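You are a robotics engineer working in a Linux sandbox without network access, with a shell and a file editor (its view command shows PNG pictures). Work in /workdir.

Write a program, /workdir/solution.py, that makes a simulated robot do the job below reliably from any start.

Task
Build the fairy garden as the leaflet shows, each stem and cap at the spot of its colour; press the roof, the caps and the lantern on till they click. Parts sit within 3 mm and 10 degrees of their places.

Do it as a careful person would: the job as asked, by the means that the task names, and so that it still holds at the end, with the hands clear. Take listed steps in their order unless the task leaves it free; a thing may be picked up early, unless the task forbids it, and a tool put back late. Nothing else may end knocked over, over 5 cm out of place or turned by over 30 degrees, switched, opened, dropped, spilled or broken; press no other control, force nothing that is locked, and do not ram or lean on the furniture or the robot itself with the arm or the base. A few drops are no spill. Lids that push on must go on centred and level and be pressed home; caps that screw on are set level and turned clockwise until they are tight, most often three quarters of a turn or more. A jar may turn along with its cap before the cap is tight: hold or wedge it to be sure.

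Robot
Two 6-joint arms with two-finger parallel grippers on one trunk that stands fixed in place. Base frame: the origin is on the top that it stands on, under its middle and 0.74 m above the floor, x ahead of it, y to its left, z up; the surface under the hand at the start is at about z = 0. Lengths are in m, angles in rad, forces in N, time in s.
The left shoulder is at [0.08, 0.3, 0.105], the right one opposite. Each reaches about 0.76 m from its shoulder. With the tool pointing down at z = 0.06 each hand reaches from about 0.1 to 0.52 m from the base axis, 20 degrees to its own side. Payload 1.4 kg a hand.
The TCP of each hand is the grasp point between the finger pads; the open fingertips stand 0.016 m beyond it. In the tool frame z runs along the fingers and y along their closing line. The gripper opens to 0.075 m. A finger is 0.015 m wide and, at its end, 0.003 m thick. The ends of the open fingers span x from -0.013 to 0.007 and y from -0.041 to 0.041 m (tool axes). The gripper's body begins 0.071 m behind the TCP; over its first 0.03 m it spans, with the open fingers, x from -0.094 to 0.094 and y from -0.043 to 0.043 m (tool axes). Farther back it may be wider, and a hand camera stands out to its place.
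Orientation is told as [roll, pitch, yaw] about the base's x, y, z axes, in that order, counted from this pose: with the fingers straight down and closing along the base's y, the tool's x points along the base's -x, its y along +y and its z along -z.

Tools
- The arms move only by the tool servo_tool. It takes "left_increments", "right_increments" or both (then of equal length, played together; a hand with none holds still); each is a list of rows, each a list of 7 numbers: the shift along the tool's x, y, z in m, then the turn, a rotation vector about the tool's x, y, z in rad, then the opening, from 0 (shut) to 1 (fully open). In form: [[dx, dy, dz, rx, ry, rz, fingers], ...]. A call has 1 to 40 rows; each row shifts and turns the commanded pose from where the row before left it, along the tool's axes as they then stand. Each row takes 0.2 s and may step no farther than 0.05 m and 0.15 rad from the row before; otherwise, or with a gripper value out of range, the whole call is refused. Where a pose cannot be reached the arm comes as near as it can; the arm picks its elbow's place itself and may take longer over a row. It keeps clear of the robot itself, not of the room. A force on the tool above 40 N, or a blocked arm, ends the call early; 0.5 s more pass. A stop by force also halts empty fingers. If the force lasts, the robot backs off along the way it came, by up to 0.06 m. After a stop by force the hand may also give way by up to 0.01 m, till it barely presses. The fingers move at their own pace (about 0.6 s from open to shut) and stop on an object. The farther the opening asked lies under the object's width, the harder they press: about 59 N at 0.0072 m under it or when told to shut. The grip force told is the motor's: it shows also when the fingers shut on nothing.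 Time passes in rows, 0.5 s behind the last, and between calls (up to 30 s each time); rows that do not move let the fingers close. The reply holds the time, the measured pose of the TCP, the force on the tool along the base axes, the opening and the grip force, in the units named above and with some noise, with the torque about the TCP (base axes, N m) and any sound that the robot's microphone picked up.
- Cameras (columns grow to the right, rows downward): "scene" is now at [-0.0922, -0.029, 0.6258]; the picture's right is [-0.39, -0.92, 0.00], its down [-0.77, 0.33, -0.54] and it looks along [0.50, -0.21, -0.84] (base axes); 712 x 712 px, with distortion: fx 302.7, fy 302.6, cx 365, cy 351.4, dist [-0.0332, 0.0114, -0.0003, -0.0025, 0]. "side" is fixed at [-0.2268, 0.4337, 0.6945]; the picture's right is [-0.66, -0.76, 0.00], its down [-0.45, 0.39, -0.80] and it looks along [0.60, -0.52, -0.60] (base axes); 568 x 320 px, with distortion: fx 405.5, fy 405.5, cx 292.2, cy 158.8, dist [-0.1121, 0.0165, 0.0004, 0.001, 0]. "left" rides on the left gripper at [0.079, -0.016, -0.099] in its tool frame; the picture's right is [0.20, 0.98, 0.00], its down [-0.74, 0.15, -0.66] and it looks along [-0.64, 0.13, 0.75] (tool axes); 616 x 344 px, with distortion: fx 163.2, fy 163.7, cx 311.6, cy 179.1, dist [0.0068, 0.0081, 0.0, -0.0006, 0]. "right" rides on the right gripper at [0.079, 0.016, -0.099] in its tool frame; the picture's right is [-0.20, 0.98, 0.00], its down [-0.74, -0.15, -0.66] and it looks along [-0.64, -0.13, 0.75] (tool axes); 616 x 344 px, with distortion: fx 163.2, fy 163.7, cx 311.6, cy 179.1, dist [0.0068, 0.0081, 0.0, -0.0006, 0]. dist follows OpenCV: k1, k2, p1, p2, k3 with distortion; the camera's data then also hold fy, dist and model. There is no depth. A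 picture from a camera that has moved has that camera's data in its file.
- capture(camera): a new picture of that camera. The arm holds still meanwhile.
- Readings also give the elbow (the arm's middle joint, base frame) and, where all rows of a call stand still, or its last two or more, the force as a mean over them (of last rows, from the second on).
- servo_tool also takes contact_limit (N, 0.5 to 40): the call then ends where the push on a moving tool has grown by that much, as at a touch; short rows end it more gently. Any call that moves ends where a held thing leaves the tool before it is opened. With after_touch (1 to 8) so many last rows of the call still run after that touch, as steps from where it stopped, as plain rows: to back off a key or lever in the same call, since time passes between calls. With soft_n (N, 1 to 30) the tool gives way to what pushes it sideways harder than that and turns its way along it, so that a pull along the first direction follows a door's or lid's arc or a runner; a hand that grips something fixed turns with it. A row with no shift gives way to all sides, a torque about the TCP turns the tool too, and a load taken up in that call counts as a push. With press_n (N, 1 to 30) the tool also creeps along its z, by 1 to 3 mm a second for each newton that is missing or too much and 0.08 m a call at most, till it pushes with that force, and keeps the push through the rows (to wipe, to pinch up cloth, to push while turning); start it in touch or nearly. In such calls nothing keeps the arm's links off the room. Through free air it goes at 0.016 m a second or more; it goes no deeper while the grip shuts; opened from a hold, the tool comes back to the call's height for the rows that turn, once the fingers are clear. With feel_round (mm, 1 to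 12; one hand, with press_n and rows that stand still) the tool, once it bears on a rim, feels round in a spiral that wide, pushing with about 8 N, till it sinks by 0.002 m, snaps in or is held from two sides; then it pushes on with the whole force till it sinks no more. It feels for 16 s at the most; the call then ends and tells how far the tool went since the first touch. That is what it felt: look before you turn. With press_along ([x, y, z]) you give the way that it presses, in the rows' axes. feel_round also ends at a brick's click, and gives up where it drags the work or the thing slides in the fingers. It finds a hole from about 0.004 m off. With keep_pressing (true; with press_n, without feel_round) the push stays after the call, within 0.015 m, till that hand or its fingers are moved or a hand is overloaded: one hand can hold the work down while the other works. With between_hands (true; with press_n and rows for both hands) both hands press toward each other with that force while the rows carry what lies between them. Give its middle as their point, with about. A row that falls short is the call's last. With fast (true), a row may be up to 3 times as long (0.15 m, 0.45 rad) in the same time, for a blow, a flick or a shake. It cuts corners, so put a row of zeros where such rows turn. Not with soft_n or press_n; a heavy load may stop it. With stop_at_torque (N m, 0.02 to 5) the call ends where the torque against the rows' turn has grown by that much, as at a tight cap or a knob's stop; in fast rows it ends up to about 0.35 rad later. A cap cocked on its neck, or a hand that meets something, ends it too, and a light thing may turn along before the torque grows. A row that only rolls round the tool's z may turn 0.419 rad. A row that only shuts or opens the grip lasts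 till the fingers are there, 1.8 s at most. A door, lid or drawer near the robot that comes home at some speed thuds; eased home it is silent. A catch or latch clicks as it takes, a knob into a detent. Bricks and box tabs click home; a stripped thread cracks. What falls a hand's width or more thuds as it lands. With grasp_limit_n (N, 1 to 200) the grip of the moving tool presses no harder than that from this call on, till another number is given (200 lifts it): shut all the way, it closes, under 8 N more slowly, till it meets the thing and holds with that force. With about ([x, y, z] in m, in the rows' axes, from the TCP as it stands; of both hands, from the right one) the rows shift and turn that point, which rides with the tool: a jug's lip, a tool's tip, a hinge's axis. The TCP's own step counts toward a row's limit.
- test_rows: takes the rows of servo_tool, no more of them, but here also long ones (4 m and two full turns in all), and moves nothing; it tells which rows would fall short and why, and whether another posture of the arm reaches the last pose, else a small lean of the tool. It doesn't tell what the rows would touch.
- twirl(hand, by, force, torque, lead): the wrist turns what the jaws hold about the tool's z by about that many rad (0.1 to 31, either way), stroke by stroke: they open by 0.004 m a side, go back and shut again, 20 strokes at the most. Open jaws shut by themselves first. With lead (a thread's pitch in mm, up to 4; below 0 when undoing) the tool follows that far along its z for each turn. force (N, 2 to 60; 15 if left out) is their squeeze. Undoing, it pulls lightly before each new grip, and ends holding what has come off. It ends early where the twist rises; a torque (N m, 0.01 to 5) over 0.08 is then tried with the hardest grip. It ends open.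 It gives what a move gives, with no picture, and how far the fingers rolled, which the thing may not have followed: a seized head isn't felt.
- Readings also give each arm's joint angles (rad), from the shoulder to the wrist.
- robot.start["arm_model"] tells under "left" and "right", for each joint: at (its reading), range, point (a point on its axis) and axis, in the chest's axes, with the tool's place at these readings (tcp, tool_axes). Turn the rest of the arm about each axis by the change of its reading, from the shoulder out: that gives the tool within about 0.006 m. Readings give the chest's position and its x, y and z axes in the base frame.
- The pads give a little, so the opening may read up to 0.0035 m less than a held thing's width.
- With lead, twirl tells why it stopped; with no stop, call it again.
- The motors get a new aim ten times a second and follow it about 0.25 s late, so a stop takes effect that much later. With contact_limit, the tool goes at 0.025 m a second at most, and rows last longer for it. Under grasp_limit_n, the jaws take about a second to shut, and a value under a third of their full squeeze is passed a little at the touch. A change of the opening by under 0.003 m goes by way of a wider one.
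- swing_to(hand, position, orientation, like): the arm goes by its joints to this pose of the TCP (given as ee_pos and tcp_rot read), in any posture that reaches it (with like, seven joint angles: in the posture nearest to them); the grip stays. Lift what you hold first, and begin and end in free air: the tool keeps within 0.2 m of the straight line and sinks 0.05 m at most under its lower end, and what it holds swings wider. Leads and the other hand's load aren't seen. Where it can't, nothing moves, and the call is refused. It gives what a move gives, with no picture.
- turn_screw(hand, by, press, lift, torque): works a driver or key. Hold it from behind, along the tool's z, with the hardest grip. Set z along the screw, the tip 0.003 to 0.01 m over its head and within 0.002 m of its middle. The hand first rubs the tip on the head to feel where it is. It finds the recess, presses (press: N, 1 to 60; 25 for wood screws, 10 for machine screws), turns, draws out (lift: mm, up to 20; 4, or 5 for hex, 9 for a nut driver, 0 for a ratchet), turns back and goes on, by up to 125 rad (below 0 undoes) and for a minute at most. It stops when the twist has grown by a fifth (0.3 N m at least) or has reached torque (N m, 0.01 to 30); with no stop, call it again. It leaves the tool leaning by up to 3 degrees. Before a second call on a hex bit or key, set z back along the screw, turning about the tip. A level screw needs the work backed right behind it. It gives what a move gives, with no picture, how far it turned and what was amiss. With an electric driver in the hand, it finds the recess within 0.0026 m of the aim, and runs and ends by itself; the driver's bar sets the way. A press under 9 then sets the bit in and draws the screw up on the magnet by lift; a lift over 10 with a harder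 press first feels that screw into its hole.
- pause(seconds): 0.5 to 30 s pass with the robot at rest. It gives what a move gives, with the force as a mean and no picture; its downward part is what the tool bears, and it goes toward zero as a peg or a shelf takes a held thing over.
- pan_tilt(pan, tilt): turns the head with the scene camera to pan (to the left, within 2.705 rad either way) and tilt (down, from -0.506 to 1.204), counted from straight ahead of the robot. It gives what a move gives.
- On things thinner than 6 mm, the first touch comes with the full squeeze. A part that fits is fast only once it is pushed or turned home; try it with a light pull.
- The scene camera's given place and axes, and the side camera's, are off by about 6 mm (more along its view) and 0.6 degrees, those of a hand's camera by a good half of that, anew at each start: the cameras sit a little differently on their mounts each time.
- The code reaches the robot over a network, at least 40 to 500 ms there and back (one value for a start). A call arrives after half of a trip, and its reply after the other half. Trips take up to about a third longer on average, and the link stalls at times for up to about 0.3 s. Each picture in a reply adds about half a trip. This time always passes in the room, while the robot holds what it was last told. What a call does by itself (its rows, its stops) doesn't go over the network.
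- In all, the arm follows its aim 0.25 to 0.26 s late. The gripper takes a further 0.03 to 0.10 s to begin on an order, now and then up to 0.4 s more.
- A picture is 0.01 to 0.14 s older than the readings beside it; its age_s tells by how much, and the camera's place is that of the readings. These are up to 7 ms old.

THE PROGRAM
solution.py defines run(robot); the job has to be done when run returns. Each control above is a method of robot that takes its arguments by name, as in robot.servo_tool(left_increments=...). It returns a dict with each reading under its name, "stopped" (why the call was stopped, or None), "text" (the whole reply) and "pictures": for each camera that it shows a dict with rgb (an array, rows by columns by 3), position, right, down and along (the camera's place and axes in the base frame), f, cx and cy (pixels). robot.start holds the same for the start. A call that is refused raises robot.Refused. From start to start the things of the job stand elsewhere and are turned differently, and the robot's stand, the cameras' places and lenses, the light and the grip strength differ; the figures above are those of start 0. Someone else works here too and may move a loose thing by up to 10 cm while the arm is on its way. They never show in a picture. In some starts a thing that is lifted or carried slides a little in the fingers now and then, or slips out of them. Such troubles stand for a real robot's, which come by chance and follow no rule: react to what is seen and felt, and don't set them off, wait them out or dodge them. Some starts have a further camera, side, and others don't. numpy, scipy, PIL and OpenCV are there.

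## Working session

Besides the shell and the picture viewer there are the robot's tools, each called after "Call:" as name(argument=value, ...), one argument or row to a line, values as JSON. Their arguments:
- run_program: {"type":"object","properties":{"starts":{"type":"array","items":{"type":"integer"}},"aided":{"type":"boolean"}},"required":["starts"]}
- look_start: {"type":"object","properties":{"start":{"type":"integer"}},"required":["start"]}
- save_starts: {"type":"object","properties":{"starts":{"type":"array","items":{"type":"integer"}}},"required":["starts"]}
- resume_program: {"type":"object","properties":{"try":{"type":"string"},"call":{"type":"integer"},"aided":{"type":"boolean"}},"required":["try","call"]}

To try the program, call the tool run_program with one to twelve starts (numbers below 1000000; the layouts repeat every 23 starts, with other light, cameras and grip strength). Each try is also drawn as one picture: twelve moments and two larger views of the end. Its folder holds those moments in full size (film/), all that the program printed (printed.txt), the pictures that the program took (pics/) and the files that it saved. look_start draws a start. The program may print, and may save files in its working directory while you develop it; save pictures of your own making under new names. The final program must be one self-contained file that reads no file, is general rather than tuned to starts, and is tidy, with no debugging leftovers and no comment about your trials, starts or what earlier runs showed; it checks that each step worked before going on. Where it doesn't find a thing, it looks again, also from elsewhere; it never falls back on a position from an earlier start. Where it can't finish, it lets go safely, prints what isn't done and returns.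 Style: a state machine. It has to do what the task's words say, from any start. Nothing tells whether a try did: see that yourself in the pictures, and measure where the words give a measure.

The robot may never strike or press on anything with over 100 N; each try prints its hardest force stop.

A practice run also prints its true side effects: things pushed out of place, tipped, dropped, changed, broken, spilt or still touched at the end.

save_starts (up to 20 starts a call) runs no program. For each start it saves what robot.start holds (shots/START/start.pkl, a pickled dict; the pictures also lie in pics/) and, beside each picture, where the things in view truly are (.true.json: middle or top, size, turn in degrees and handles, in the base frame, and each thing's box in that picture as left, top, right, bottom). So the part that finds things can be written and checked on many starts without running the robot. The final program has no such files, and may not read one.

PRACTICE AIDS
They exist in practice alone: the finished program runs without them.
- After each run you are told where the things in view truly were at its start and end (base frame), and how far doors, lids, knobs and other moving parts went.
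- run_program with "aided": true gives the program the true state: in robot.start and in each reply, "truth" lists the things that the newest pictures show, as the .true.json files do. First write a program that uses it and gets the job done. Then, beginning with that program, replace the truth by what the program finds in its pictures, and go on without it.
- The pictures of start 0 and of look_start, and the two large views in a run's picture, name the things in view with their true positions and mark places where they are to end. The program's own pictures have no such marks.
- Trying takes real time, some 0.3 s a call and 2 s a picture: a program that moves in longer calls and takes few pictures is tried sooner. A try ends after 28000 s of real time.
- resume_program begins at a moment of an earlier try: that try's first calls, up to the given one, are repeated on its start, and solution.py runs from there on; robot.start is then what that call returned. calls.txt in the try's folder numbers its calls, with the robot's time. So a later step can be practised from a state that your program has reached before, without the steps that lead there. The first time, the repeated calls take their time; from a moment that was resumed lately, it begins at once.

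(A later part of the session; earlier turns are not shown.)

Call:
run_program(
  starts=[198,199,200,201,202,203,204,205,206,207,208,209],
  aided=false,
)

```text
start 198: the program ran to its end; ended at 1225 s after 638 calls; force stops 0; side effects: none; picture: runs/028_start198/film.png
truly, at the start (base frame, m): garden base middle [0.342, -0.19, 0.015], turned -77.0 degrees; electric tea light middle [0.161, 0.025, 0.017], turned -126.0 degrees; lower storey middle [0.279, 0.032, 0.023], turned -104.0 degrees; upper storey middle [0.388, 0.017, 0.019], turned -106.0 degrees; chimney pot middle [0.467, 0.002, 0.01], turned -77.0 degrees; cottage door middle [0.224, 0.124, 0.025], turned -93.0 degrees; picket fence middle [0.264, 0.122, 0.021], turned -93.0 degrees; picket fence middle [0.304, 0.12, 0.021], turned -93.0 degrees; picket fence middle [0.344, 0.118, 0.021], turned -93.0 degrees; tall stem middle [0.348, -0.384, 0.03], turned -104.0 degrees; medium stem middle [0.393, -0.448, 0.023], turned -102.0 degrees; short stem middle [0.321, -0.506, 0.016], turned -83.0 degrees; lamp post middle [0.493, -0.377, 0.033], turned -111.0 degrees; tree stump middle [0.581, -0.474, 0.01], turned -123.0 degrees; little bridge middle [0.132, -0.362, 0.016], turned -61.0 degrees; cottage roof middle [0.425, 0.111, 0.032], turned -90.0 degrees
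truly, at the end (base frame, m): garden base middle [0.342, -0.19, 0.015], turned -77.0 degrees; electric tea light middle [0.36, -0.109, 0.037], turned -161.0 degrees; lower storey middle [0.36, -0.11, 0.043], turned -77.0 degrees; upper storey middle [0.36, -0.11, 0.078], turned -76.0 degrees; chimney pot middle [0.36, -0.11, 0.156], turned -65.0 degrees; cottage door middle [0.326, -0.117, 0.033], turned -77.0 degrees; picket fence middle [0.259, -0.162, 0.029], turned -77.0 degrees; picket fence middle [0.247, -0.108, 0.029], turned -77.0 degrees; picket fence middle [0.282, -0.267, 0.029], turned 103.0 degrees; tall stem middle [0.408, -0.229, 0.05], turned -77.0 degrees; medium stem middle [0.417, -0.289, 0.043], turned -73.0 degrees; short stem middle [0.359, -0.297, 0.036], turned -56.0 degrees; lamp post middle [0.286, -0.082, 0.053], turned -100.0 degrees; tree stump middle [0.308, -0.315, 0.03], turned -110.0 degrees; little bridge middle [0.313, -0.209, 0.029], turned -78.0 degrees; cottage roof middle [0.36, -0.11, 0.122], turned -138.0 degrees
roof: the fingers don't get round it
the garden is built

start 199: the program ran to its end; ended at 969 s after 649 calls; force stops 0; side effects: none; picture: runs/028_start199/film.png
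truly, at the start (base frame, m): garden base middle [0.293, -0.286, 0.015], turned -91.0 degrees; electric tea light middle [0.102, -0.137, 0.017], turned -55.0 degrees; lower storey middle [0.277, -0.093, 0.023], turned -72.0 degrees; upper storey middle [0.37, -0.09, 0.019], turned -79.0 degrees; chimney pot middle [0.46, -0.207, 0.01], turned -78.0 degrees; cottage door middle [0.212, 0.001, 0.025], turned -75.0 degrees; picket fence middle [0.25, 0.011, 0.021], turned -75.0 degrees; picket fence middle [0.289, 0.022, 0.021], turned -75.0 degrees; picket fence middle [0.328, 0.032, 0.021], turned -75.0 degrees; tall stem middle [0.459, -0.441, 0.03], turned -105.0 degrees; medium stem middle [0.382, -0.561, 0.023], turned -86.0 degrees; short stem middle [0.445, -0.609, 0.016], turned -58.0 degrees; lamp post middle [0.384, -0.517, 0.033], turned -92.0 degrees; tree stump middle [0.547, -0.582, 0.01], turned -66.0 degrees; little bridge middle [0.149, -0.431, 0.016], turned -79.0 degrees; cottage roof middle [0.419, 0.025, 0.032], turned -91.0 degrees
truly, at the end (base frame, m): garden base middle [0.293, -0.286, 0.015], turned -91.0 degrees; electric tea light middle [0.331, -0.212, 0.037], turned -101.0 degrees; lower storey middle [0.33, -0.212, 0.043], turned -91.0 degrees; upper storey middle [0.33, -0.212, 0.078], turned -91.0 degrees; chimney pot middle [0.331, -0.212, 0.156], turned -125.0 degrees; cottage door middle [0.295, -0.21, 0.033], turned -91.0 degrees; picket fence middle [0.218, -0.347, 0.029], turned 89.0 degrees; picket fence middle [0.22, -0.183, 0.029], turned -91.0 degrees; picket fence middle [0.219, -0.239, 0.029], turned -91.0 degrees; tall stem middle [0.348, -0.339, 0.05], turned -91.0 degrees; medium stem middle [0.343, -0.399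, 0.043], turned -71.0 degrees; short stem middle [0.285, -0.393, 0.036], turned -47.0 degrees; lamp post middle [0.264, -0.167, 0.053], turned 41.0 degrees; tree stump middle [0.231, -0.399, 0.03], turned -112.0 degrees; little bridge middle [0.26, -0.297, 0.029], turned -91.0 degrees; cottage roof middle [0.33, -0.212, 0.122], turned -121.0 degrees
the garden is built

start 200: the program ran to its end; ended at 1197 s after 680 calls; force stops 0; side effects: none; picture: runs/028_start200/film.png
truly, at the start (base frame, m): garden base middle [0.342, -0.291, 0.015], turned -98.0 degrees; electric tea light middle [0.182, -0.132, 0.017], turned -55.0 degrees; lower storey middle [0.285, -0.086, 0.023], turned -94.0 degrees; upper storey middle [0.399, -0.093, 0.019], turned -90.0 degrees; chimney pot middle [0.523, -0.09, 0.01], turned -69.0 degrees; cottage door middle [0.107, 0.025, 0.025], turned -89.0 degrees; picket fence middle [0.147, 0.026, 0.021], turned -89.0 degrees; picket fence middle [0.187, 0.026, 0.021], turned -89.0 degrees; picket fence middle [0.227, 0.027, 0.021], turned -89.0 degrees; tall stem middle [0.349, -0.473, 0.03], turned -87.0 degrees; medium stem middle [0.261, -0.533, 0.023], turned -70.0 degrees; short stem middle [0.319, -0.63, 0.016], turned -62.0 degrees; lamp post middle [0.385, -0.53, 0.033], turned -72.0 degrees; tree stump middle [0.454, -0.627, 0.01], turned -85.0 degrees; little bridge middle [0.164, -0.539, 0.016], turned -79.0 degrees; cottage roof middle [0.352, 0.007, 0.032], turned -89.0 degrees
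truly, at the end (base frame, m): garden base middle [0.342, -0.291, 0.015], turned -98.0 degrees; electric tea light middle [0.387, -0.222, 0.037], turned -107.0 degrees; lower storey middle [0.388, -0.221, 0.043], turned -98.0 degrees; upper storey middle [0.387, -0.222, 0.078], turned -96.0 degrees; chimney pot middle [0.387, -0.221, 0.156], turned -77.0 degrees; cottage door middle [0.353, -0.217, 0.033], turned -98.0 degrees; picket fence middle [0.282, -0.18, 0.029], turned 82.0 degrees; picket fence middle [0.275, -0.236, 0.029], turned -98.0 degrees; picket fence middle [0.26, -0.343, 0.029], turned -98.0 degrees; tall stem middle [0.391, -0.35, 0.05], turned -66.0 degrees; medium stem middle [0.378, -0.409, 0.043], turned -47.0 degrees; short stem middle [0.322, -0.397, 0.036], turned -80.0 degrees; lamp post middle [0.328, -0.17, 0.053], turned 57.0 degrees; tree stump middle [0.267, -0.396, 0.03], turned 0.0 degrees; little bridge middle [0.309, -0.299, 0.029], turned 82.0 degrees; cottage roof middle [0.387, -0.222, 0.122], turned -127.0 degrees
short stem: not gripped
the garden is built

start 201: the program ran to its end; ended at 1450 s after 972 calls; force stops 0; side effects: none; picture: runs/028_start201/film.png
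truly, at the start (base frame, m): garden base middle [0.305, -0.383, 0.015], turned -96.0 degrees; electric tea light middle [0.225, -0.154, 0.017], turned -125.0 degrees; lower storey middle [0.298, -0.18, 0.023], turned -77.0 degrees; upper storey middle [0.375, -0.164, 0.019], turned -88.0 degrees; chimney pot middle [0.449, -0.229, 0.01], turned -122.0 degrees; cottage door middle [0.226, -0.071, 0.025], turned -88.0 degrees; picket fence middle [0.266, -0.069, 0.021], turned -88.0 degrees; picket fence middle [0.306, -0.068, 0.021], turned -88.0 degrees; picket fence middle [0.346, -0.066, 0.021], turned -88.0 degrees; tall stem middle [0.249, -0.568, 0.03], turned -62.0 degrees; medium stem middle [0.466, -0.527, 0.023], turned -79.0 degrees; short stem middle [0.407, -0.686, 0.016], turned -82.0 degrees; lamp post middle [0.398, -0.616, 0.033], turned -101.0 degrees; tree stump middle [0.474, -0.724, 0.01], turned -63.0 degrees; little bridge middle [0.173, -0.587, 0.016], turned -71.0 degrees; cottage roof middle [0.479, -0.104, 0.032], turned -97.0 degrees
truly, at the end (base frame, m): garden base middle [0.305, -0.383, 0.015], turned -96.0 degrees; electric tea light middle [0.349, -0.312, 0.037], turned -161.0 degrees; lower storey middle [0.35, -0.313, 0.043], turned -97.0 degrees; upper storey middle [0.349, -0.313, 0.078], turned -97.0 degrees; chimney pot middle [0.349, -0.313, 0.156], turned -111.0 degrees; cottage door middle [0.315, -0.308, 0.033], turned -96.0 degrees; picket fence middle [0.225, -0.436, 0.029], turned 84.0 degrees; picket fence middle [0.236, -0.33, 0.029], turned -96.0 degrees; picket fence middle [0.243, -0.274, 0.029], turned -97.0 degrees; tall stem middle [0.355, -0.441, 0.05], turned -38.0 degrees; medium stem middle [0.345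, -0.5, 0.043], turned -69.0 degrees; short stem middle [0.287, -0.49, 0.036], turned -73.0 degrees; lamp post middle [0.288, -0.263, 0.053], turned -78.0 degrees; tree stump middle [0.233, -0.49, 0.03], turned -69.0 degrees; little bridge middle [0.272, -0.391, 0.029], turned -96.0 degrees; cottage roof middle [0.349, -0.313, 0.122], turned -133.0 degrees
fence: it doesn't go in
the garden is built

start 202: the program ran to its end; ended at 1093 s after 694 calls; force stops 0; side effects: none; picture: runs/028_start202/film.png
truly, at the start (base frame, m): garden base middle [0.331, -0.382, 0.015], turned -85.0 degrees; electric tea light middle [0.182, -0.181, 0.017], turned -125.0 degrees; lower storey middle [0.298, -0.187, 0.023], turned -89.0 degrees; upper storey middle [0.375, -0.141, 0.019], turned -88.0 degrees; chimney pot middle [0.458, -0.235, 0.01], turned -80.0 degrees; cottage door middle [0.17, -0.097, 0.025], turned -92.0 degrees; picket fence middle [0.21, -0.099, 0.021], turned -92.0 degrees; picket fence middle [0.25, -0.1, 0.021], turned -92.0 degrees; picket fence middle [0.29, -0.101, 0.021], turned -92.0 degrees; tall stem middle [0.378, -0.575, 0.03], turned -61.0 degrees; medium stem middle [0.35, -0.661, 0.023], turned -66.0 degrees; short stem middle [0.345, -0.709, 0.016], turned -100.0 degrees; lamp post middle [0.426, -0.562, 0.033], turned -104.0 degrees; tree stump middle [0.525, -0.734, 0.01], turned -110.0 degrees; little bridge middle [0.185, -0.639, 0.016], turned -90.0 degrees; cottage roof middle [0.533, -0.083, 0.032], turned -80.0 degrees
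truly, at the end (base frame, m): garden base middle [0.331, -0.382, 0.015], turned -85.0 degrees; electric tea light middle [0.361, -0.304, 0.037], turned -150.0 degrees; lower storey middle [0.36, -0.304, 0.043], turned -86.0 degrees; upper storey middle [0.36, -0.304, 0.078], turned -84.0 degrees; chimney pot middle [0.36, -0.304, 0.156], turned -74.0 degrees; cottage door middle [0.325, -0.307, 0.033], turned -85.0 degrees; picket fence middle [0.252, -0.343, 0.029], turned 95.0 degrees; picket fence middle [0.247, -0.287, 0.029], turned -85.0 degrees; picket fence middle [0.262, -0.45, 0.029], turned 96.0 degrees; tall stem middle [0.391, -0.428, 0.05], turned -40.0 degrees; medium stem middle [0.392, -0.489, 0.043], turned -45.0 degrees; short stem middle [0.334, -0.49, 0.036], turned -78.0 degrees; lamp post middle [0.29, -0.267, 0.053], turned -98.0 degrees; tree stump middle [0.281, -0.501, 0.03], turned -113.0 degrees; little bridge middle [0.3, -0.396, 0.029], turned 95.0 degrees; cottage roof middle [0.36, -0.304, 0.122], turned -103.0 degrees
yellow cap: not gripped
the garden is built

start 203: the program ran to its end; ended at 1101 s after 653 calls; force stops 0; side effects: none; picture: runs/028_start203/film.png
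truly, at the start (base frame, m): garden base middle [0.331, -0.288, 0.015], turned -106.0 degrees; electric tea light middle [0.086, -0.152, 0.017], turned -90.0 degrees; lower storey middle [0.291, -0.085, 0.023], turned -90.0 degrees; upper storey middle [0.369, -0.084, 0.019], turned -91.0 degrees; chimney pot middle [0.492, -0.094, 0.01], turned -90.0 degrees; cottage door middle [0.224, -0.003, 0.025], turned -85.0 degrees; picket fence middle [0.264, 0.001, 0.021], turned -85.0 degrees; picket fence middle [0.303, 0.004, 0.021], turned -85.0 degrees; picket fence middle [0.343, 0.007, 0.021], turned -85.0 degrees; tall stem middle [0.391, -0.481, 0.03], turned -102.0 degrees; medium stem middle [0.392, -0.527, 0.023], turned -62.0 degrees; short stem middle [0.25, -0.484, 0.016], turned -129.0 degrees; lamp post middle [0.466, -0.485, 0.033], turned -67.0 degrees; tree stump middle [0.518, -0.607, 0.01], turned -93.0 degrees; little bridge middle [0.156, -0.477, 0.016], turned -72.0 degrees; cottage roof middle [0.432, 0.003, 0.032], turned -89.0 degrees
truly, at the end (base frame, m): garden base middle [0.331, -0.288, 0.015], turned -106.0 degrees; electric tea light middle [0.387, -0.226, 0.037], turned -136.0 degrees; lower storey middle [0.387, -0.226, 0.043], turned -107.0 degrees; upper storey middle [0.387, -0.226, 0.078], turned -107.0 degrees; chimney pot middle [0.387, -0.226, 0.156], turned -104.0 degrees; cottage door middle [0.353, -0.216, 0.033], turned -106.0 degrees; picket fence middle [0.288, -0.169, 0.029], turned -106.0 degrees; picket fence middle [0.273, -0.223, 0.029], turned -106.0 degrees; picket fence middle [0.242, -0.327, 0.029], turned -106.0 degrees; tall stem middle [0.37, -0.354, 0.05], turned -88.0 degrees; medium stem middle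 [0.349, -0.41, 0.043], turned -49.0 degrees; short stem middle [0.294, -0.389, 0.036], turned -114.0 degrees; lamp post middle [0.335, -0.166, 0.053], turned 141.0 degrees; tree stump middle [0.241, -0.38, 0.03], turned -111.0 degrees; little bridge middle [0.296, -0.291, 0.029], turned -106.0 degrees; cottage roof middle [0.387, -0.226, 0.122], turned -106.0 degrees
the garden is built

start 204: the program ran to its end; ended at 1004 s after 648 calls; force stops 0; side effects: none; picture: runs/028_start204/film.png
truly, at the start (base frame, m): garden base middle [0.325, -0.294, 0.015], turned -92.0 degrees; electric tea light middle [0.124, -0.099, 0.017], turned -82.0 degrees; lower storey middle [0.296, -0.109, 0.023], turned -90.0 degrees; upper storey middle [0.399, -0.082, 0.019], turned -77.0 degrees; chimney pot middle [0.48, -0.194, 0.01], turned -120.0 degrees; cottage door middle [0.201, 0.005, 0.025], turned -82.0 degrees; picket fence middle [0.241, 0.011, 0.021], turned -82.0 degrees; picket fence middle [0.28, 0.017, 0.021], turned -82.0 degrees; picket fence middle [0.32, 0.022, 0.021], turned -82.0 degrees; tall stem middle [0.363, -0.48, 0.03], turned -109.0 degrees; medium stem middle [0.364, -0.567, 0.023], turned -84.0 degrees; short stem middle [0.413, -0.616, 0.016], turned -118.0 degrees; lamp post middle [0.412, -0.497, 0.033], turned -109.0 degrees; tree stump middle [0.526, -0.502, 0.01], turned -70.0 degrees; little bridge middle [0.205, -0.517, 0.016], turned -82.0 degrees; cottage roof middle [0.41, 0.01, 0.032], turned -90.0 degrees
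truly, at the end (base frame, m): garden base middle [0.325, -0.294, 0.015], turned -92.0 degrees; electric tea light middle [0.362, -0.22, 0.037], turned -143.0 degrees; lower storey middle [0.363, -0.22, 0.043], turned -89.0 degrees; upper storey middle [0.363, -0.22, 0.078], turned -91.0 degrees; chimney pot middle [0.363, -0.22, 0.156], turned -166.0 degrees; cottage door middle [0.328, -0.219, 0.033], turned -92.0 degrees; picket fence middle [0.253, -0.19, 0.029], turned -92.0 degrees; picket fence middle [0.252, -0.246, 0.029], turned -92.0 degrees; picket fence middle [0.248, -0.353, 0.029], turned 88.0 degrees; tall stem middle [0.379, -0.348, 0.05], turned -81.0 degrees; medium stem middle [0.373, -0.408, 0.043], turned -55.0 degrees; short stem middle [0.315, -0.402, 0.036], turned -103.0 degrees; lamp post middle [0.298, -0.176, 0.053], turned 27.0 degrees; tree stump middle [0.261, -0.406, 0.03], turned -87.0 degrees; little bridge middle [0.292, -0.306, 0.029], turned -92.0 degrees; cottage roof middle [0.363, -0.22, 0.122], turned -121.0 degrees
the garden is built

start 205: the program ran to its end; ended at 1102 s after 634 calls; force stops 0; side effects: none; picture: runs/028_start205/film.png
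truly, at the start (base frame, m): garden base middle [0.339, -0.179, 0.015], turned -83.0 degrees; electric tea light middle [0.188, -0.031, 0.017], turned -119.0 degrees; lower storey middle [0.291, 0.039, 0.023], turned -80.0 degrees; upper storey middle [0.407, 0.034, 0.019], turned -96.0 degrees; chimney pot middle [0.477, -0.085, 0.01], turned -94.0 degrees; cottage door middle [0.162, 0.128, 0.025], turned -87.0 degrees; picket fence middle [0.202, 0.13, 0.021], turned -87.0 degrees; picket fence middle [0.242, 0.132, 0.021], turned -87.0 degrees; picket fence middle [0.282, 0.134, 0.021], turned -87.0 degrees; tall stem middle [0.374, -0.385, 0.03], turned -95.0 degrees; medium stem middle [0.352, -0.467, 0.023], turned -91.0 degrees; short stem middle [0.401, -0.552, 0.016], turned -116.0 degrees; lamp post middle [0.421, -0.363, 0.033], turned -114.0 degrees; tree stump middle [0.458, -0.516, 0.01], turned -61.0 degrees; little bridge middle [0.214, -0.463, 0.016], turned -86.0 degrees; cottage roof middle [0.504, 0.121, 0.032], turned -109.0 degrees
truly, at the end (base frame, m): garden base middle [0.339, -0.179, 0.015], turned -83.0 degrees; electric tea light middle [0.365, -0.1, 0.037], turned 158.0 degrees; lower storey middle [0.366, -0.1, 0.043], turned -81.0 degrees; upper storey middle [0.366, -0.1, 0.078], turned -81.0 degrees; chimney pot middle [0.366, -0.1, 0.156], turned -117.0 degrees; cottage door middle [0.332, -0.104, 0.033], turned -82.0 degrees; picket fence middle [0.253, -0.088, 0.029], turned -83.0 degrees; picket fence middle [0.26, -0.143, 0.029], turned -82.0 degrees; picket fence middle [0.274, -0.25, 0.029], turned -83.0 degrees; tall stem middle [0.402, -0.223, 0.05], turned -56.0 degrees; medium stem middle [0.405, -0.283, 0.043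], turned -67.0 degrees; short stem middle [0.347, -0.287, 0.036], turned -17.0 degrees; lamp post middle [0.294, -0.066, 0.053], turned 59.0 degrees; tree stump middle [0.294, -0.3, 0.03], turned -34.0 degrees; little bridge middle [0.309, -0.195, 0.029], turned 98.0 degrees; cottage roof middle [0.366, -0.1, 0.122], turned -118.0 degrees
tea light: not gripped
the garden is built

start 206: the program ran to its end; ended at 1136 s after 669 calls; force stops 0; side effects: none; picture: runs/028_start206/film.png
truly, at the start (base frame, m): garden base middle [0.271, -0.294, 0.015], turned -96.0 degrees; electric tea light middle [0.123, -0.134, 0.017], turned -98.0 degrees; lower storey middle [0.301, -0.078, 0.023], turned -81.0 degrees; upper storey middle [0.39, -0.09, 0.019], turned -82.0 degrees; chimney pot middle [0.433, -0.173, 0.01], turned -73.0 degrees; cottage door middle [0.226, 0.008, 0.025], turned -80.0 degrees; picket fence middle [0.265, 0.015, 0.021], turned -80.0 degrees; picket fence middle [0.305, 0.022, 0.021], turned -80.0 degrees; picket fence middle [0.344, 0.029, 0.021], turned -80.0 degrees; tall stem middle [0.372, -0.496, 0.03], turned -111.0 degrees; medium stem middle [0.384, -0.57, 0.023], turned -73.0 degrees; short stem middle [0.508, -0.557, 0.016], turned -83.0 degrees; lamp post middle [0.429, -0.455, 0.033], turned -59.0 degrees; tree stump middle [0.563, -0.532, 0.01], turned -100.0 degrees; little bridge middle [0.157, -0.563, 0.016], turned -110.0 degrees; cottage roof middle [0.493, 0.02, 0.032], turned -105.0 degrees
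truly, at the end (base frame, m): garden base middle [0.271, -0.294, 0.015], turned -96.0 degrees; electric tea light middle [0.314, -0.223, 0.037], turned 133.0 degrees; lower storey middle [0.315, -0.223, 0.043], turned -95.0 degrees; upper storey middle [0.314, -0.223, 0.078], turned -95.0 degrees; chimney pot middle [0.314, -0.223, 0.156], turned -52.0 degrees; cottage door middle [0.28, -0.219, 0.033], turned -95.0 degrees; picket fence middle [0.202, -0.24, 0.029], turned -96.0 degrees; picket fence middle [0.207, -0.185, 0.029], turned -96.0 degrees; picket fence middle [0.19, -0.347, 0.029], turned 84.0 degrees; tall stem middle [0.321, -0.352, 0.05], turned -101.0 degrees; medium stem middle [0.31, -0.411, 0.043], turned -54.0 degrees; short stem middle [0.253, -0.4, 0.036], turned -89.0 degrees; lamp post middle [0.253, -0.173, 0.053], turned 113.0 degrees; tree stump middle [0.199, -0.401, 0.03], turned 163.0 degrees; little bridge middle [0.237, -0.303, 0.029], turned 83.0 degrees; cottage roof middle [0.314, -0.223, 0.122], turned -125.0 degrees
tea light: not gripped
the garden is built

start 207: the program ran to its end; ended at 1024 s after 627 calls; force stops 0; side effects: none; picture: runs/028_start207/film.png
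truly, at the start (base frame, m): garden base middle [0.327, -0.189, 0.015], turned -78.0 degrees; electric tea light middle [0.139, -0.073, 0.017], turned -102.0 degrees; lower storey middle [0.286, 0.013, 0.023], turned -90.0 degrees; upper storey middle [0.38, 0.015, 0.019], turned -90.0 degrees; chimney pot middle [0.44, 0.014, 0.01], turned -62.0 degrees; cottage door middle [0.213, 0.12, 0.025], turned -99.0 degrees; picket fence middle [0.253, 0.113, 0.021], turned -99.0 degrees; picket fence middle [0.292, 0.107, 0.021], turned -99.0 degrees; picket fence middle [0.332, 0.101, 0.021], turned -99.0 degrees; tall stem middle [0.38, -0.407, 0.03], turned -107.0 degrees; medium stem middle [0.406, -0.474, 0.023], turned -66.0 degrees; short stem middle [0.419, -0.525, 0.016], turned -106.0 degrees; lamp post middle [0.428, -0.388, 0.033], turned -85.0 degrees; tree stump middle [0.489, -0.52, 0.01], turned -89.0 degrees; little bridge middle [0.151, -0.373, 0.016], turned -98.0 degrees; cottage roof middle [0.462, 0.111, 0.032], turned -76.0 degrees
truly, at the end (base frame, m): garden base middle [0.327, -0.189, 0.015], turned -78.0 degrees; electric tea light middle [0.346, -0.108, 0.037], turned -135.0 degrees; lower storey middle [0.347, -0.109, 0.043], turned -77.0 degrees; upper storey middle [0.346, -0.109, 0.078], turned -77.0 degrees; chimney pot middle [0.347, -0.108, 0.156], turned -48.0 degrees; cottage door middle [0.313, -0.116, 0.033], turned -78.0 degrees; picket fence middle [0.245, -0.159, 0.029], turned -78.0 degrees; picket fence middle [0.233, -0.105, 0.029], turned -78.0 degrees; picket fence middle [0.267, -0.266, 0.029], turned 101.0 degrees; tall stem middle [0.392, -0.229, 0.05], turned -81.0 degrees; medium stem middle [0.4, -0.288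, 0.043], turned -39.0 degrees; short stem middle [0.343, -0.296, 0.036], turned -77.0 degrees; lamp post middle [0.273, -0.08, 0.053], turned 46.0 degrees; tree stump middle [0.291, -0.313, 0.03], turned -76.0 degrees; little bridge middle [0.298, -0.208, 0.029], turned -79.0 degrees; cottage roof middle [0.346, -0.109, 0.122], turned -95.0 degrees
the garden is built

start 208: the program ran to its end; ended at 1292 s after 757 calls; force stops 0; side effects: none; picture: runs/028_start208/film.png
truly, at the start (base frame, m): garden base middle [0.259, -0.284, 0.015], turned -91.0 degrees; electric tea light middle [0.182, -0.09, 0.017], turned -99.0 degrees; lower storey middle [0.28, -0.095, 0.023], turned -92.0 degrees; upper storey middle [0.361, -0.091, 0.019], turned -115.0 degrees; chimney pot middle [0.45, -0.098, 0.01], turned -93.0 degrees; cottage door middle [0.232, -0.001, 0.025], turned -81.0 degrees; picket fence middle [0.272, 0.005, 0.021], turned -81.0 degrees; picket fence middle [0.311, 0.011, 0.021], turned -81.0 degrees; picket fence middle [0.351, 0.017, 0.021], turned -81.0 degrees; tall stem middle [0.37, -0.489, 0.03], turned -127.0 degrees; medium stem middle [0.403, -0.535, 0.023], turned -95.0 degrees; short stem middle [0.362, -0.637, 0.016], turned -128.0 degrees; lamp post middle [0.423, -0.384, 0.033], turned -59.0 degrees; tree stump middle [0.497, -0.555, 0.01], turned -98.0 degrees; little bridge middle [0.109, -0.478, 0.016], turned -95.0 degrees; cottage roof middle [0.431, 0.023, 0.032], turned -96.0 degrees
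truly, at the end (base frame, m): garden base middle [0.259, -0.284, 0.015], turned -91.0 degrees; electric tea light middle [0.297, -0.21, 0.037], turned -130.0 degrees; lower storey middle [0.297, -0.21, 0.043], turned -92.0 degrees; upper storey middle [0.297, -0.21, 0.078], turned -89.0 degrees; chimney pot middle [0.297, -0.21, 0.156], turned -96.0 degrees; cottage door middle [0.263, -0.208, 0.033], turned -91.0 degrees; picket fence middle [0.187, -0.18, 0.029], turned -92.0 degrees; picket fence middle [0.186, -0.236, 0.029], turned -91.0 degrees; picket fence middle [0.183, -0.343, 0.029], turned 88.0 degrees; tall stem middle [0.314, -0.337, 0.05], turned -99.0 degrees; medium stem middle [0.308, -0.397, 0.043], turned -84.0 degrees; short stem middle [0.25, -0.391, 0.036], turned -85.0 degrees; lamp post middle [0.232, -0.165, 0.053], turned 61.0 degrees; tree stump middle [0.196, -0.396, 0.03], turned -131.0 degrees; little bridge middle [0.227, -0.295, 0.029], turned -92.0 degrees; cottage roof middle [0.297, -0.21, 0.122], turned -128.0 degrees
lower storey: stopped in row 12 (right hand): the held thing left the tool; the commanded pose is now the measured one
blue cap: not gripped
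blue cap: no way to grip it
blue cap: no way to grip it
blue cap: no way to grip it
blue cap: no way to grip it
blue cap: no way to grip it
blue cap: no way to grip it
blue cap: not found
not done: blue cap

start 209: the program ran to its end; ended at 1042 s after 662 calls; force stops 0; side effects: none; picture: runs/028_start209/film.png
truly, at the start (base frame, m): garden base middle [0.293, -0.344, 0.015], turned -86.0 degrees; electric tea light middle [0.208, -0.131, 0.017], turned -113.0 degrees; lower storey middle [0.287, -0.139, 0.023], turned -84.0 degrees; upper storey middle [0.391, -0.146, 0.019], turned -98.0 degrees; chimney pot middle [0.392, -0.056, 0.01], turned -92.0 degrees; cottage door middle [0.227, -0.044, 0.025], turned -94.0 degrees; picket fence middle [0.267, -0.046, 0.021], turned -94.0 degrees; picket fence middle [0.307, -0.049, 0.021], turned -94.0 degrees; picket fence middle [0.347, -0.051, 0.021], turned -94.0 degrees; tall stem middle [0.44, -0.43, 0.03], turned -64.0 degrees; medium stem middle [0.44, -0.495, 0.023], turned -98.0 degrees; short stem middle [0.393, -0.588, 0.016], turned -87.0 degrees; lamp post middle [0.501, -0.558, 0.033], turned -114.0 degrees; tree stump middle [0.477, -0.692, 0.01], turned -127.0 degrees; little bridge middle [0.129, -0.518, 0.016], turned -68.0 degrees; cottage roof middle [0.471, -0.027, 0.032], turned -89.0 degrees
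truly, at the end (base frame, m): garden base middle [0.293, -0.344, 0.015], turned -86.0 degrees; electric tea light middle [0.324, -0.266, 0.037], turned -139.0 degrees; lower storey middle [0.324, -0.267, 0.043], turned -86.0 degrees; upper storey middle [0.323, -0.267, 0.078], turned -84.0 degrees; chimney pot middle [0.324, -0.267, 0.156], turned -111.0 degrees; cottage door middle [0.289, -0.269, 0.033], turned -85.0 degrees; picket fence middle [0.223, -0.411, 0.029], turned 94.0 degrees; picket fence middle [0.212, -0.247, 0.029], turned -86.0 degrees; picket fence middle [0.216, -0.303, 0.029], turned 94.0 degrees; tall stem middle [0.353, -0.392, 0.05], turned -59.0 degrees; medium stem middle [0.353, -0.452, 0.043], turned -93.0 degrees; short stem middle [0.294, -0.452, 0.036], turned -65.0 degrees; lamp post middle [0.255, -0.228, 0.053], turned -94.0 degrees; tree stump middle [0.241, -0.462, 0.03], turned -107.0 degrees; little bridge middle [0.262, -0.358, 0.029], turned -86.0 degrees; cottage roof middle [0.323, -0.267, 0.122], turned -114.0 degrees
the garden is built
```

```bash
cd /workdir && cp solution.py /tmp/solution028.py && rm -rf /tmp/src028 && cp -r src /tmp/src028; ls runs/028_start208 | head; cat dev/sn.py; tail -5 runs/028_start208/calls.txt | cut -c1-300; ls runs/028_start208/pics | wc -l; cat runs/028_start208/printed.txt; df -h /workdir | tail -1
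```

```text
calls.txt
film
film.png
pics
printed.txt
solution.py
from lg import *
for d in sorted(glob.glob(f'../runs/{sys.argv[1]}_*')):
    snaps=0;other=[];lean=[]
    for n,nm,kw,r in records(d):
        h=r.get('heard')
        if h and 'snap' in str(h): snaps+=1
        elif h: other.append((n,h))
        if 'leant' in r.get('text',''): lean.append(n)
    print(d[8:],'snaps',snaps,other,'leant',lean)
753 1285.6 s servo_tool
754 1285.7 s capture
755 1288.5 s servo_tool
756 1288.6 s capture
757 1292.1 s servo_tool
376
lower storey: stopped in row 12 (right hand): the held thing left the tool; the commanded pose is now the measured one
blue cap: not gripped
blue cap: no way to grip it
blue cap: no way to grip it
blue cap: no way to grip it
blue cap: no way to grip it
blue cap: no way to grip it
blue cap: no way to grip it
blue cap: not found
not done: blue cap
/dev/vda        252G   12G   70G  15% /
```

View /workdir/runs/028_start208/film.png

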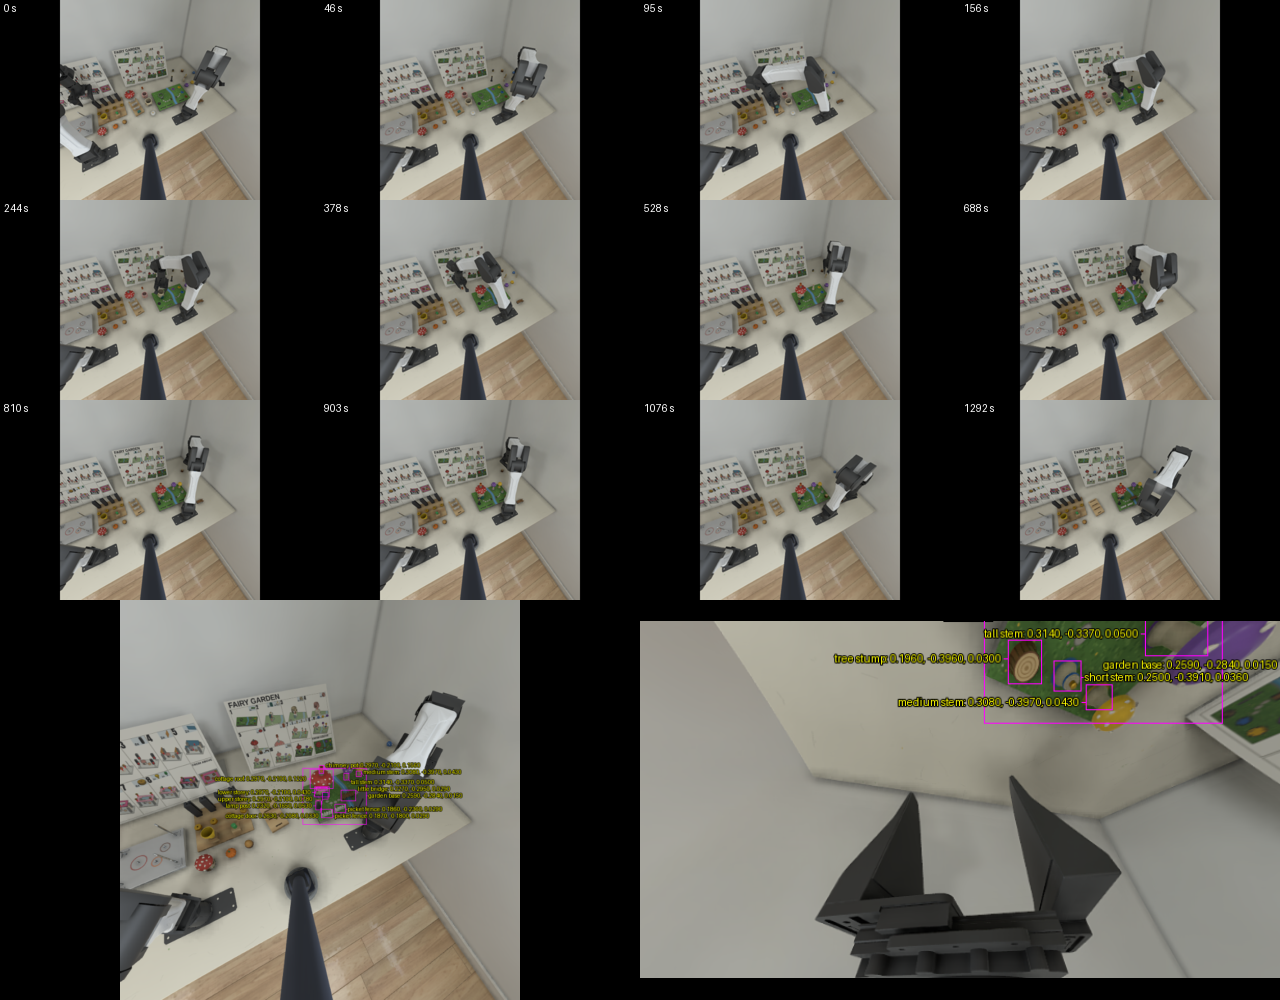

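```bash
cd /workdir && cat dev/pic.py; ls runs/028_start208/pics | sed -n 1,6p; awk '$2>690 && $2<1090 && $4=="capture"' runs/028_start208/calls.txt | awk '{printf "%s@%s ", $1,$2}'; echo; ls runs/028_start208/pics/*.png | xargs -n1 basename | tr '\n' ' ' | cut -c1000-3000
```

```text
# pic.py S:call[:camera] ... -> the pictures taken at or before these calls
from lg import *
def pic(s,call,cam=None):
    d=rd(s);files={c:sorted(glob.glob(f'{d}/pics/*_{c}.png'),key=lambda f:int(f.split('/')[-1].split('_')[0])) for c in('left','right','scene','side')};got=None
    for n,nm,kw,r in records(d):
        if n>call: break
        for c in r['pictures']:
            f=files[c].pop(0)
            if cam in(None,c): got=n,f
    return label(cv2.imread(got[1])[...,::-1],f'{s}:{got[0]}')
if __name__=='__main__':
    A=[a.split(':') for a in sys.argv[1:]];save(grid([pic(a[0],int(a[1]),*a[2:]) for a in A],2))
000_left.json
000_left.png
000_right.json
000_right.png
000_scene.json
000_scene.png
442@694.1 444@696.1 447@699.6 458@715.0 460@718.0 466@726.3 469@731.9 474@737.9 484@751.3 486@754.8 496@772.4 500@783.7 502@787.5 504@790.8 505@791.0 509@802.7 511@806.1 513@809.9 514@810.0 518@824.0 520@829.8 523@834.9 524@835.1 527@846.9 529@853.6 532@857.4 533@857.6 536@893.8 538@899.4 541@902.8 542@902.9 544@909.0 546@914.2 549@919.0 551@922.8 553@926.8 556@932.4 558@935.6 560@940.2 564@975.7 566@978.5 568@985.0 569@985.2 572@992.5 574@996.8 576@1000.5 579@1005.0 581@1008.2 583@1011.0 585@1016.0 588@1021.0 591@1029.9 597@1038.4 600@1045.0 605@1051.2 614@1063.1 617@1068.1 619@1071.0 626@1081.4 629@1087.6 
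ht.png 338_right.png 340_right.png 347_right.png 352_right.png 356_right.png 365_right.png 368_right.png 370_right.png 377_right.png 380_right.png 386_right.png 394_right.png 398_right.png 400_right.png 406_right.png 409_right.png 416_right.png 419_right.png 423_right.png 431_right.png 434_right.png 436_right.png 445_right.png 449_right.png 455_right.png 469_right.png 471_right.png 478_right.png 481_right.png 488_right.png 490_right.png 493_right.png 504_right.png 506_right.png 513_right.png 516_right.png 521_right.png 531_right.png 533_right.png 544_right.png 548_right.png 550_right.png 552_right.png 553_scene.png 557_right.png 559_right.png 561_right.png 562_scene.png 566_right.png 568_right.png 571_right.png 572_scene.png 575_right.png 577_right.png 580_right.png 581_scene.png 584_right.png 586_right.png 589_right.png 591_scene.png 593_right.png 595_right.png 598_right.png 600_right.png 602_right.png 605_right.png 607_right.png 609_scene.png 613_right.png 615_right.png 617_right.png 618_scene.png 621_right.png 623_right.png 625_right.png 628_right.png 630_right.png 632_right.png 634_right.png 637_scene.png 640_right.png 646_right.png 649_right.png 654_right.png 663_right.png 666_right.png 668_right.png 676_right.png 679_right.png 685_right.png 693_right.png 696_right.png 698_right.png 704_right.png 708_right.png 714_right.png 721_right.png 725_right.png 735_right.png 738_right.png 741_right.png 746_right.png 751_right.png 757_right.png 764_right.png 768_right.png 770_right.png 779_right.png 783_right.png 789_right.png 796_right.png 800_right.png 802_right.png 804_right.png 807_right.png 809_right.png 
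```

```bash
cd /workdir && cat > dev/raw.py <<'E'
# raw.py RUNDIR_SUFFIX names... -> dev/a.png
import sys,glob,cv2,numpy as np
d=sorted(glob.glob(f'/workdir/runs/*_start{sys.argv[1]}'))[-1]
ims=[]
for n in sys.argv[2:]:
    f=glob.glob(f'{d}/pics/{int(n):03d}_*.png')[0];im=cv2.imread(f)
    if im.shape[0]!=344: 
        im=im[100:444,60:676]
    im=im.copy();cv2.putText(im,f.split('/')[-1],(5,15),0,0.5,(0,0,255),1);ims.append(im)
while len(ims)%2: ims.append(ims[0]*0)
cv2.imwrite('/workdir/dev/a.png',np.vstack([np.hstack(ims[i:i+2]) for i in range(0,len(ims),2)]))
E
python3 dev/raw.py 208 533 544 548 550 552 557 559 561
```

```text
(no output)
```

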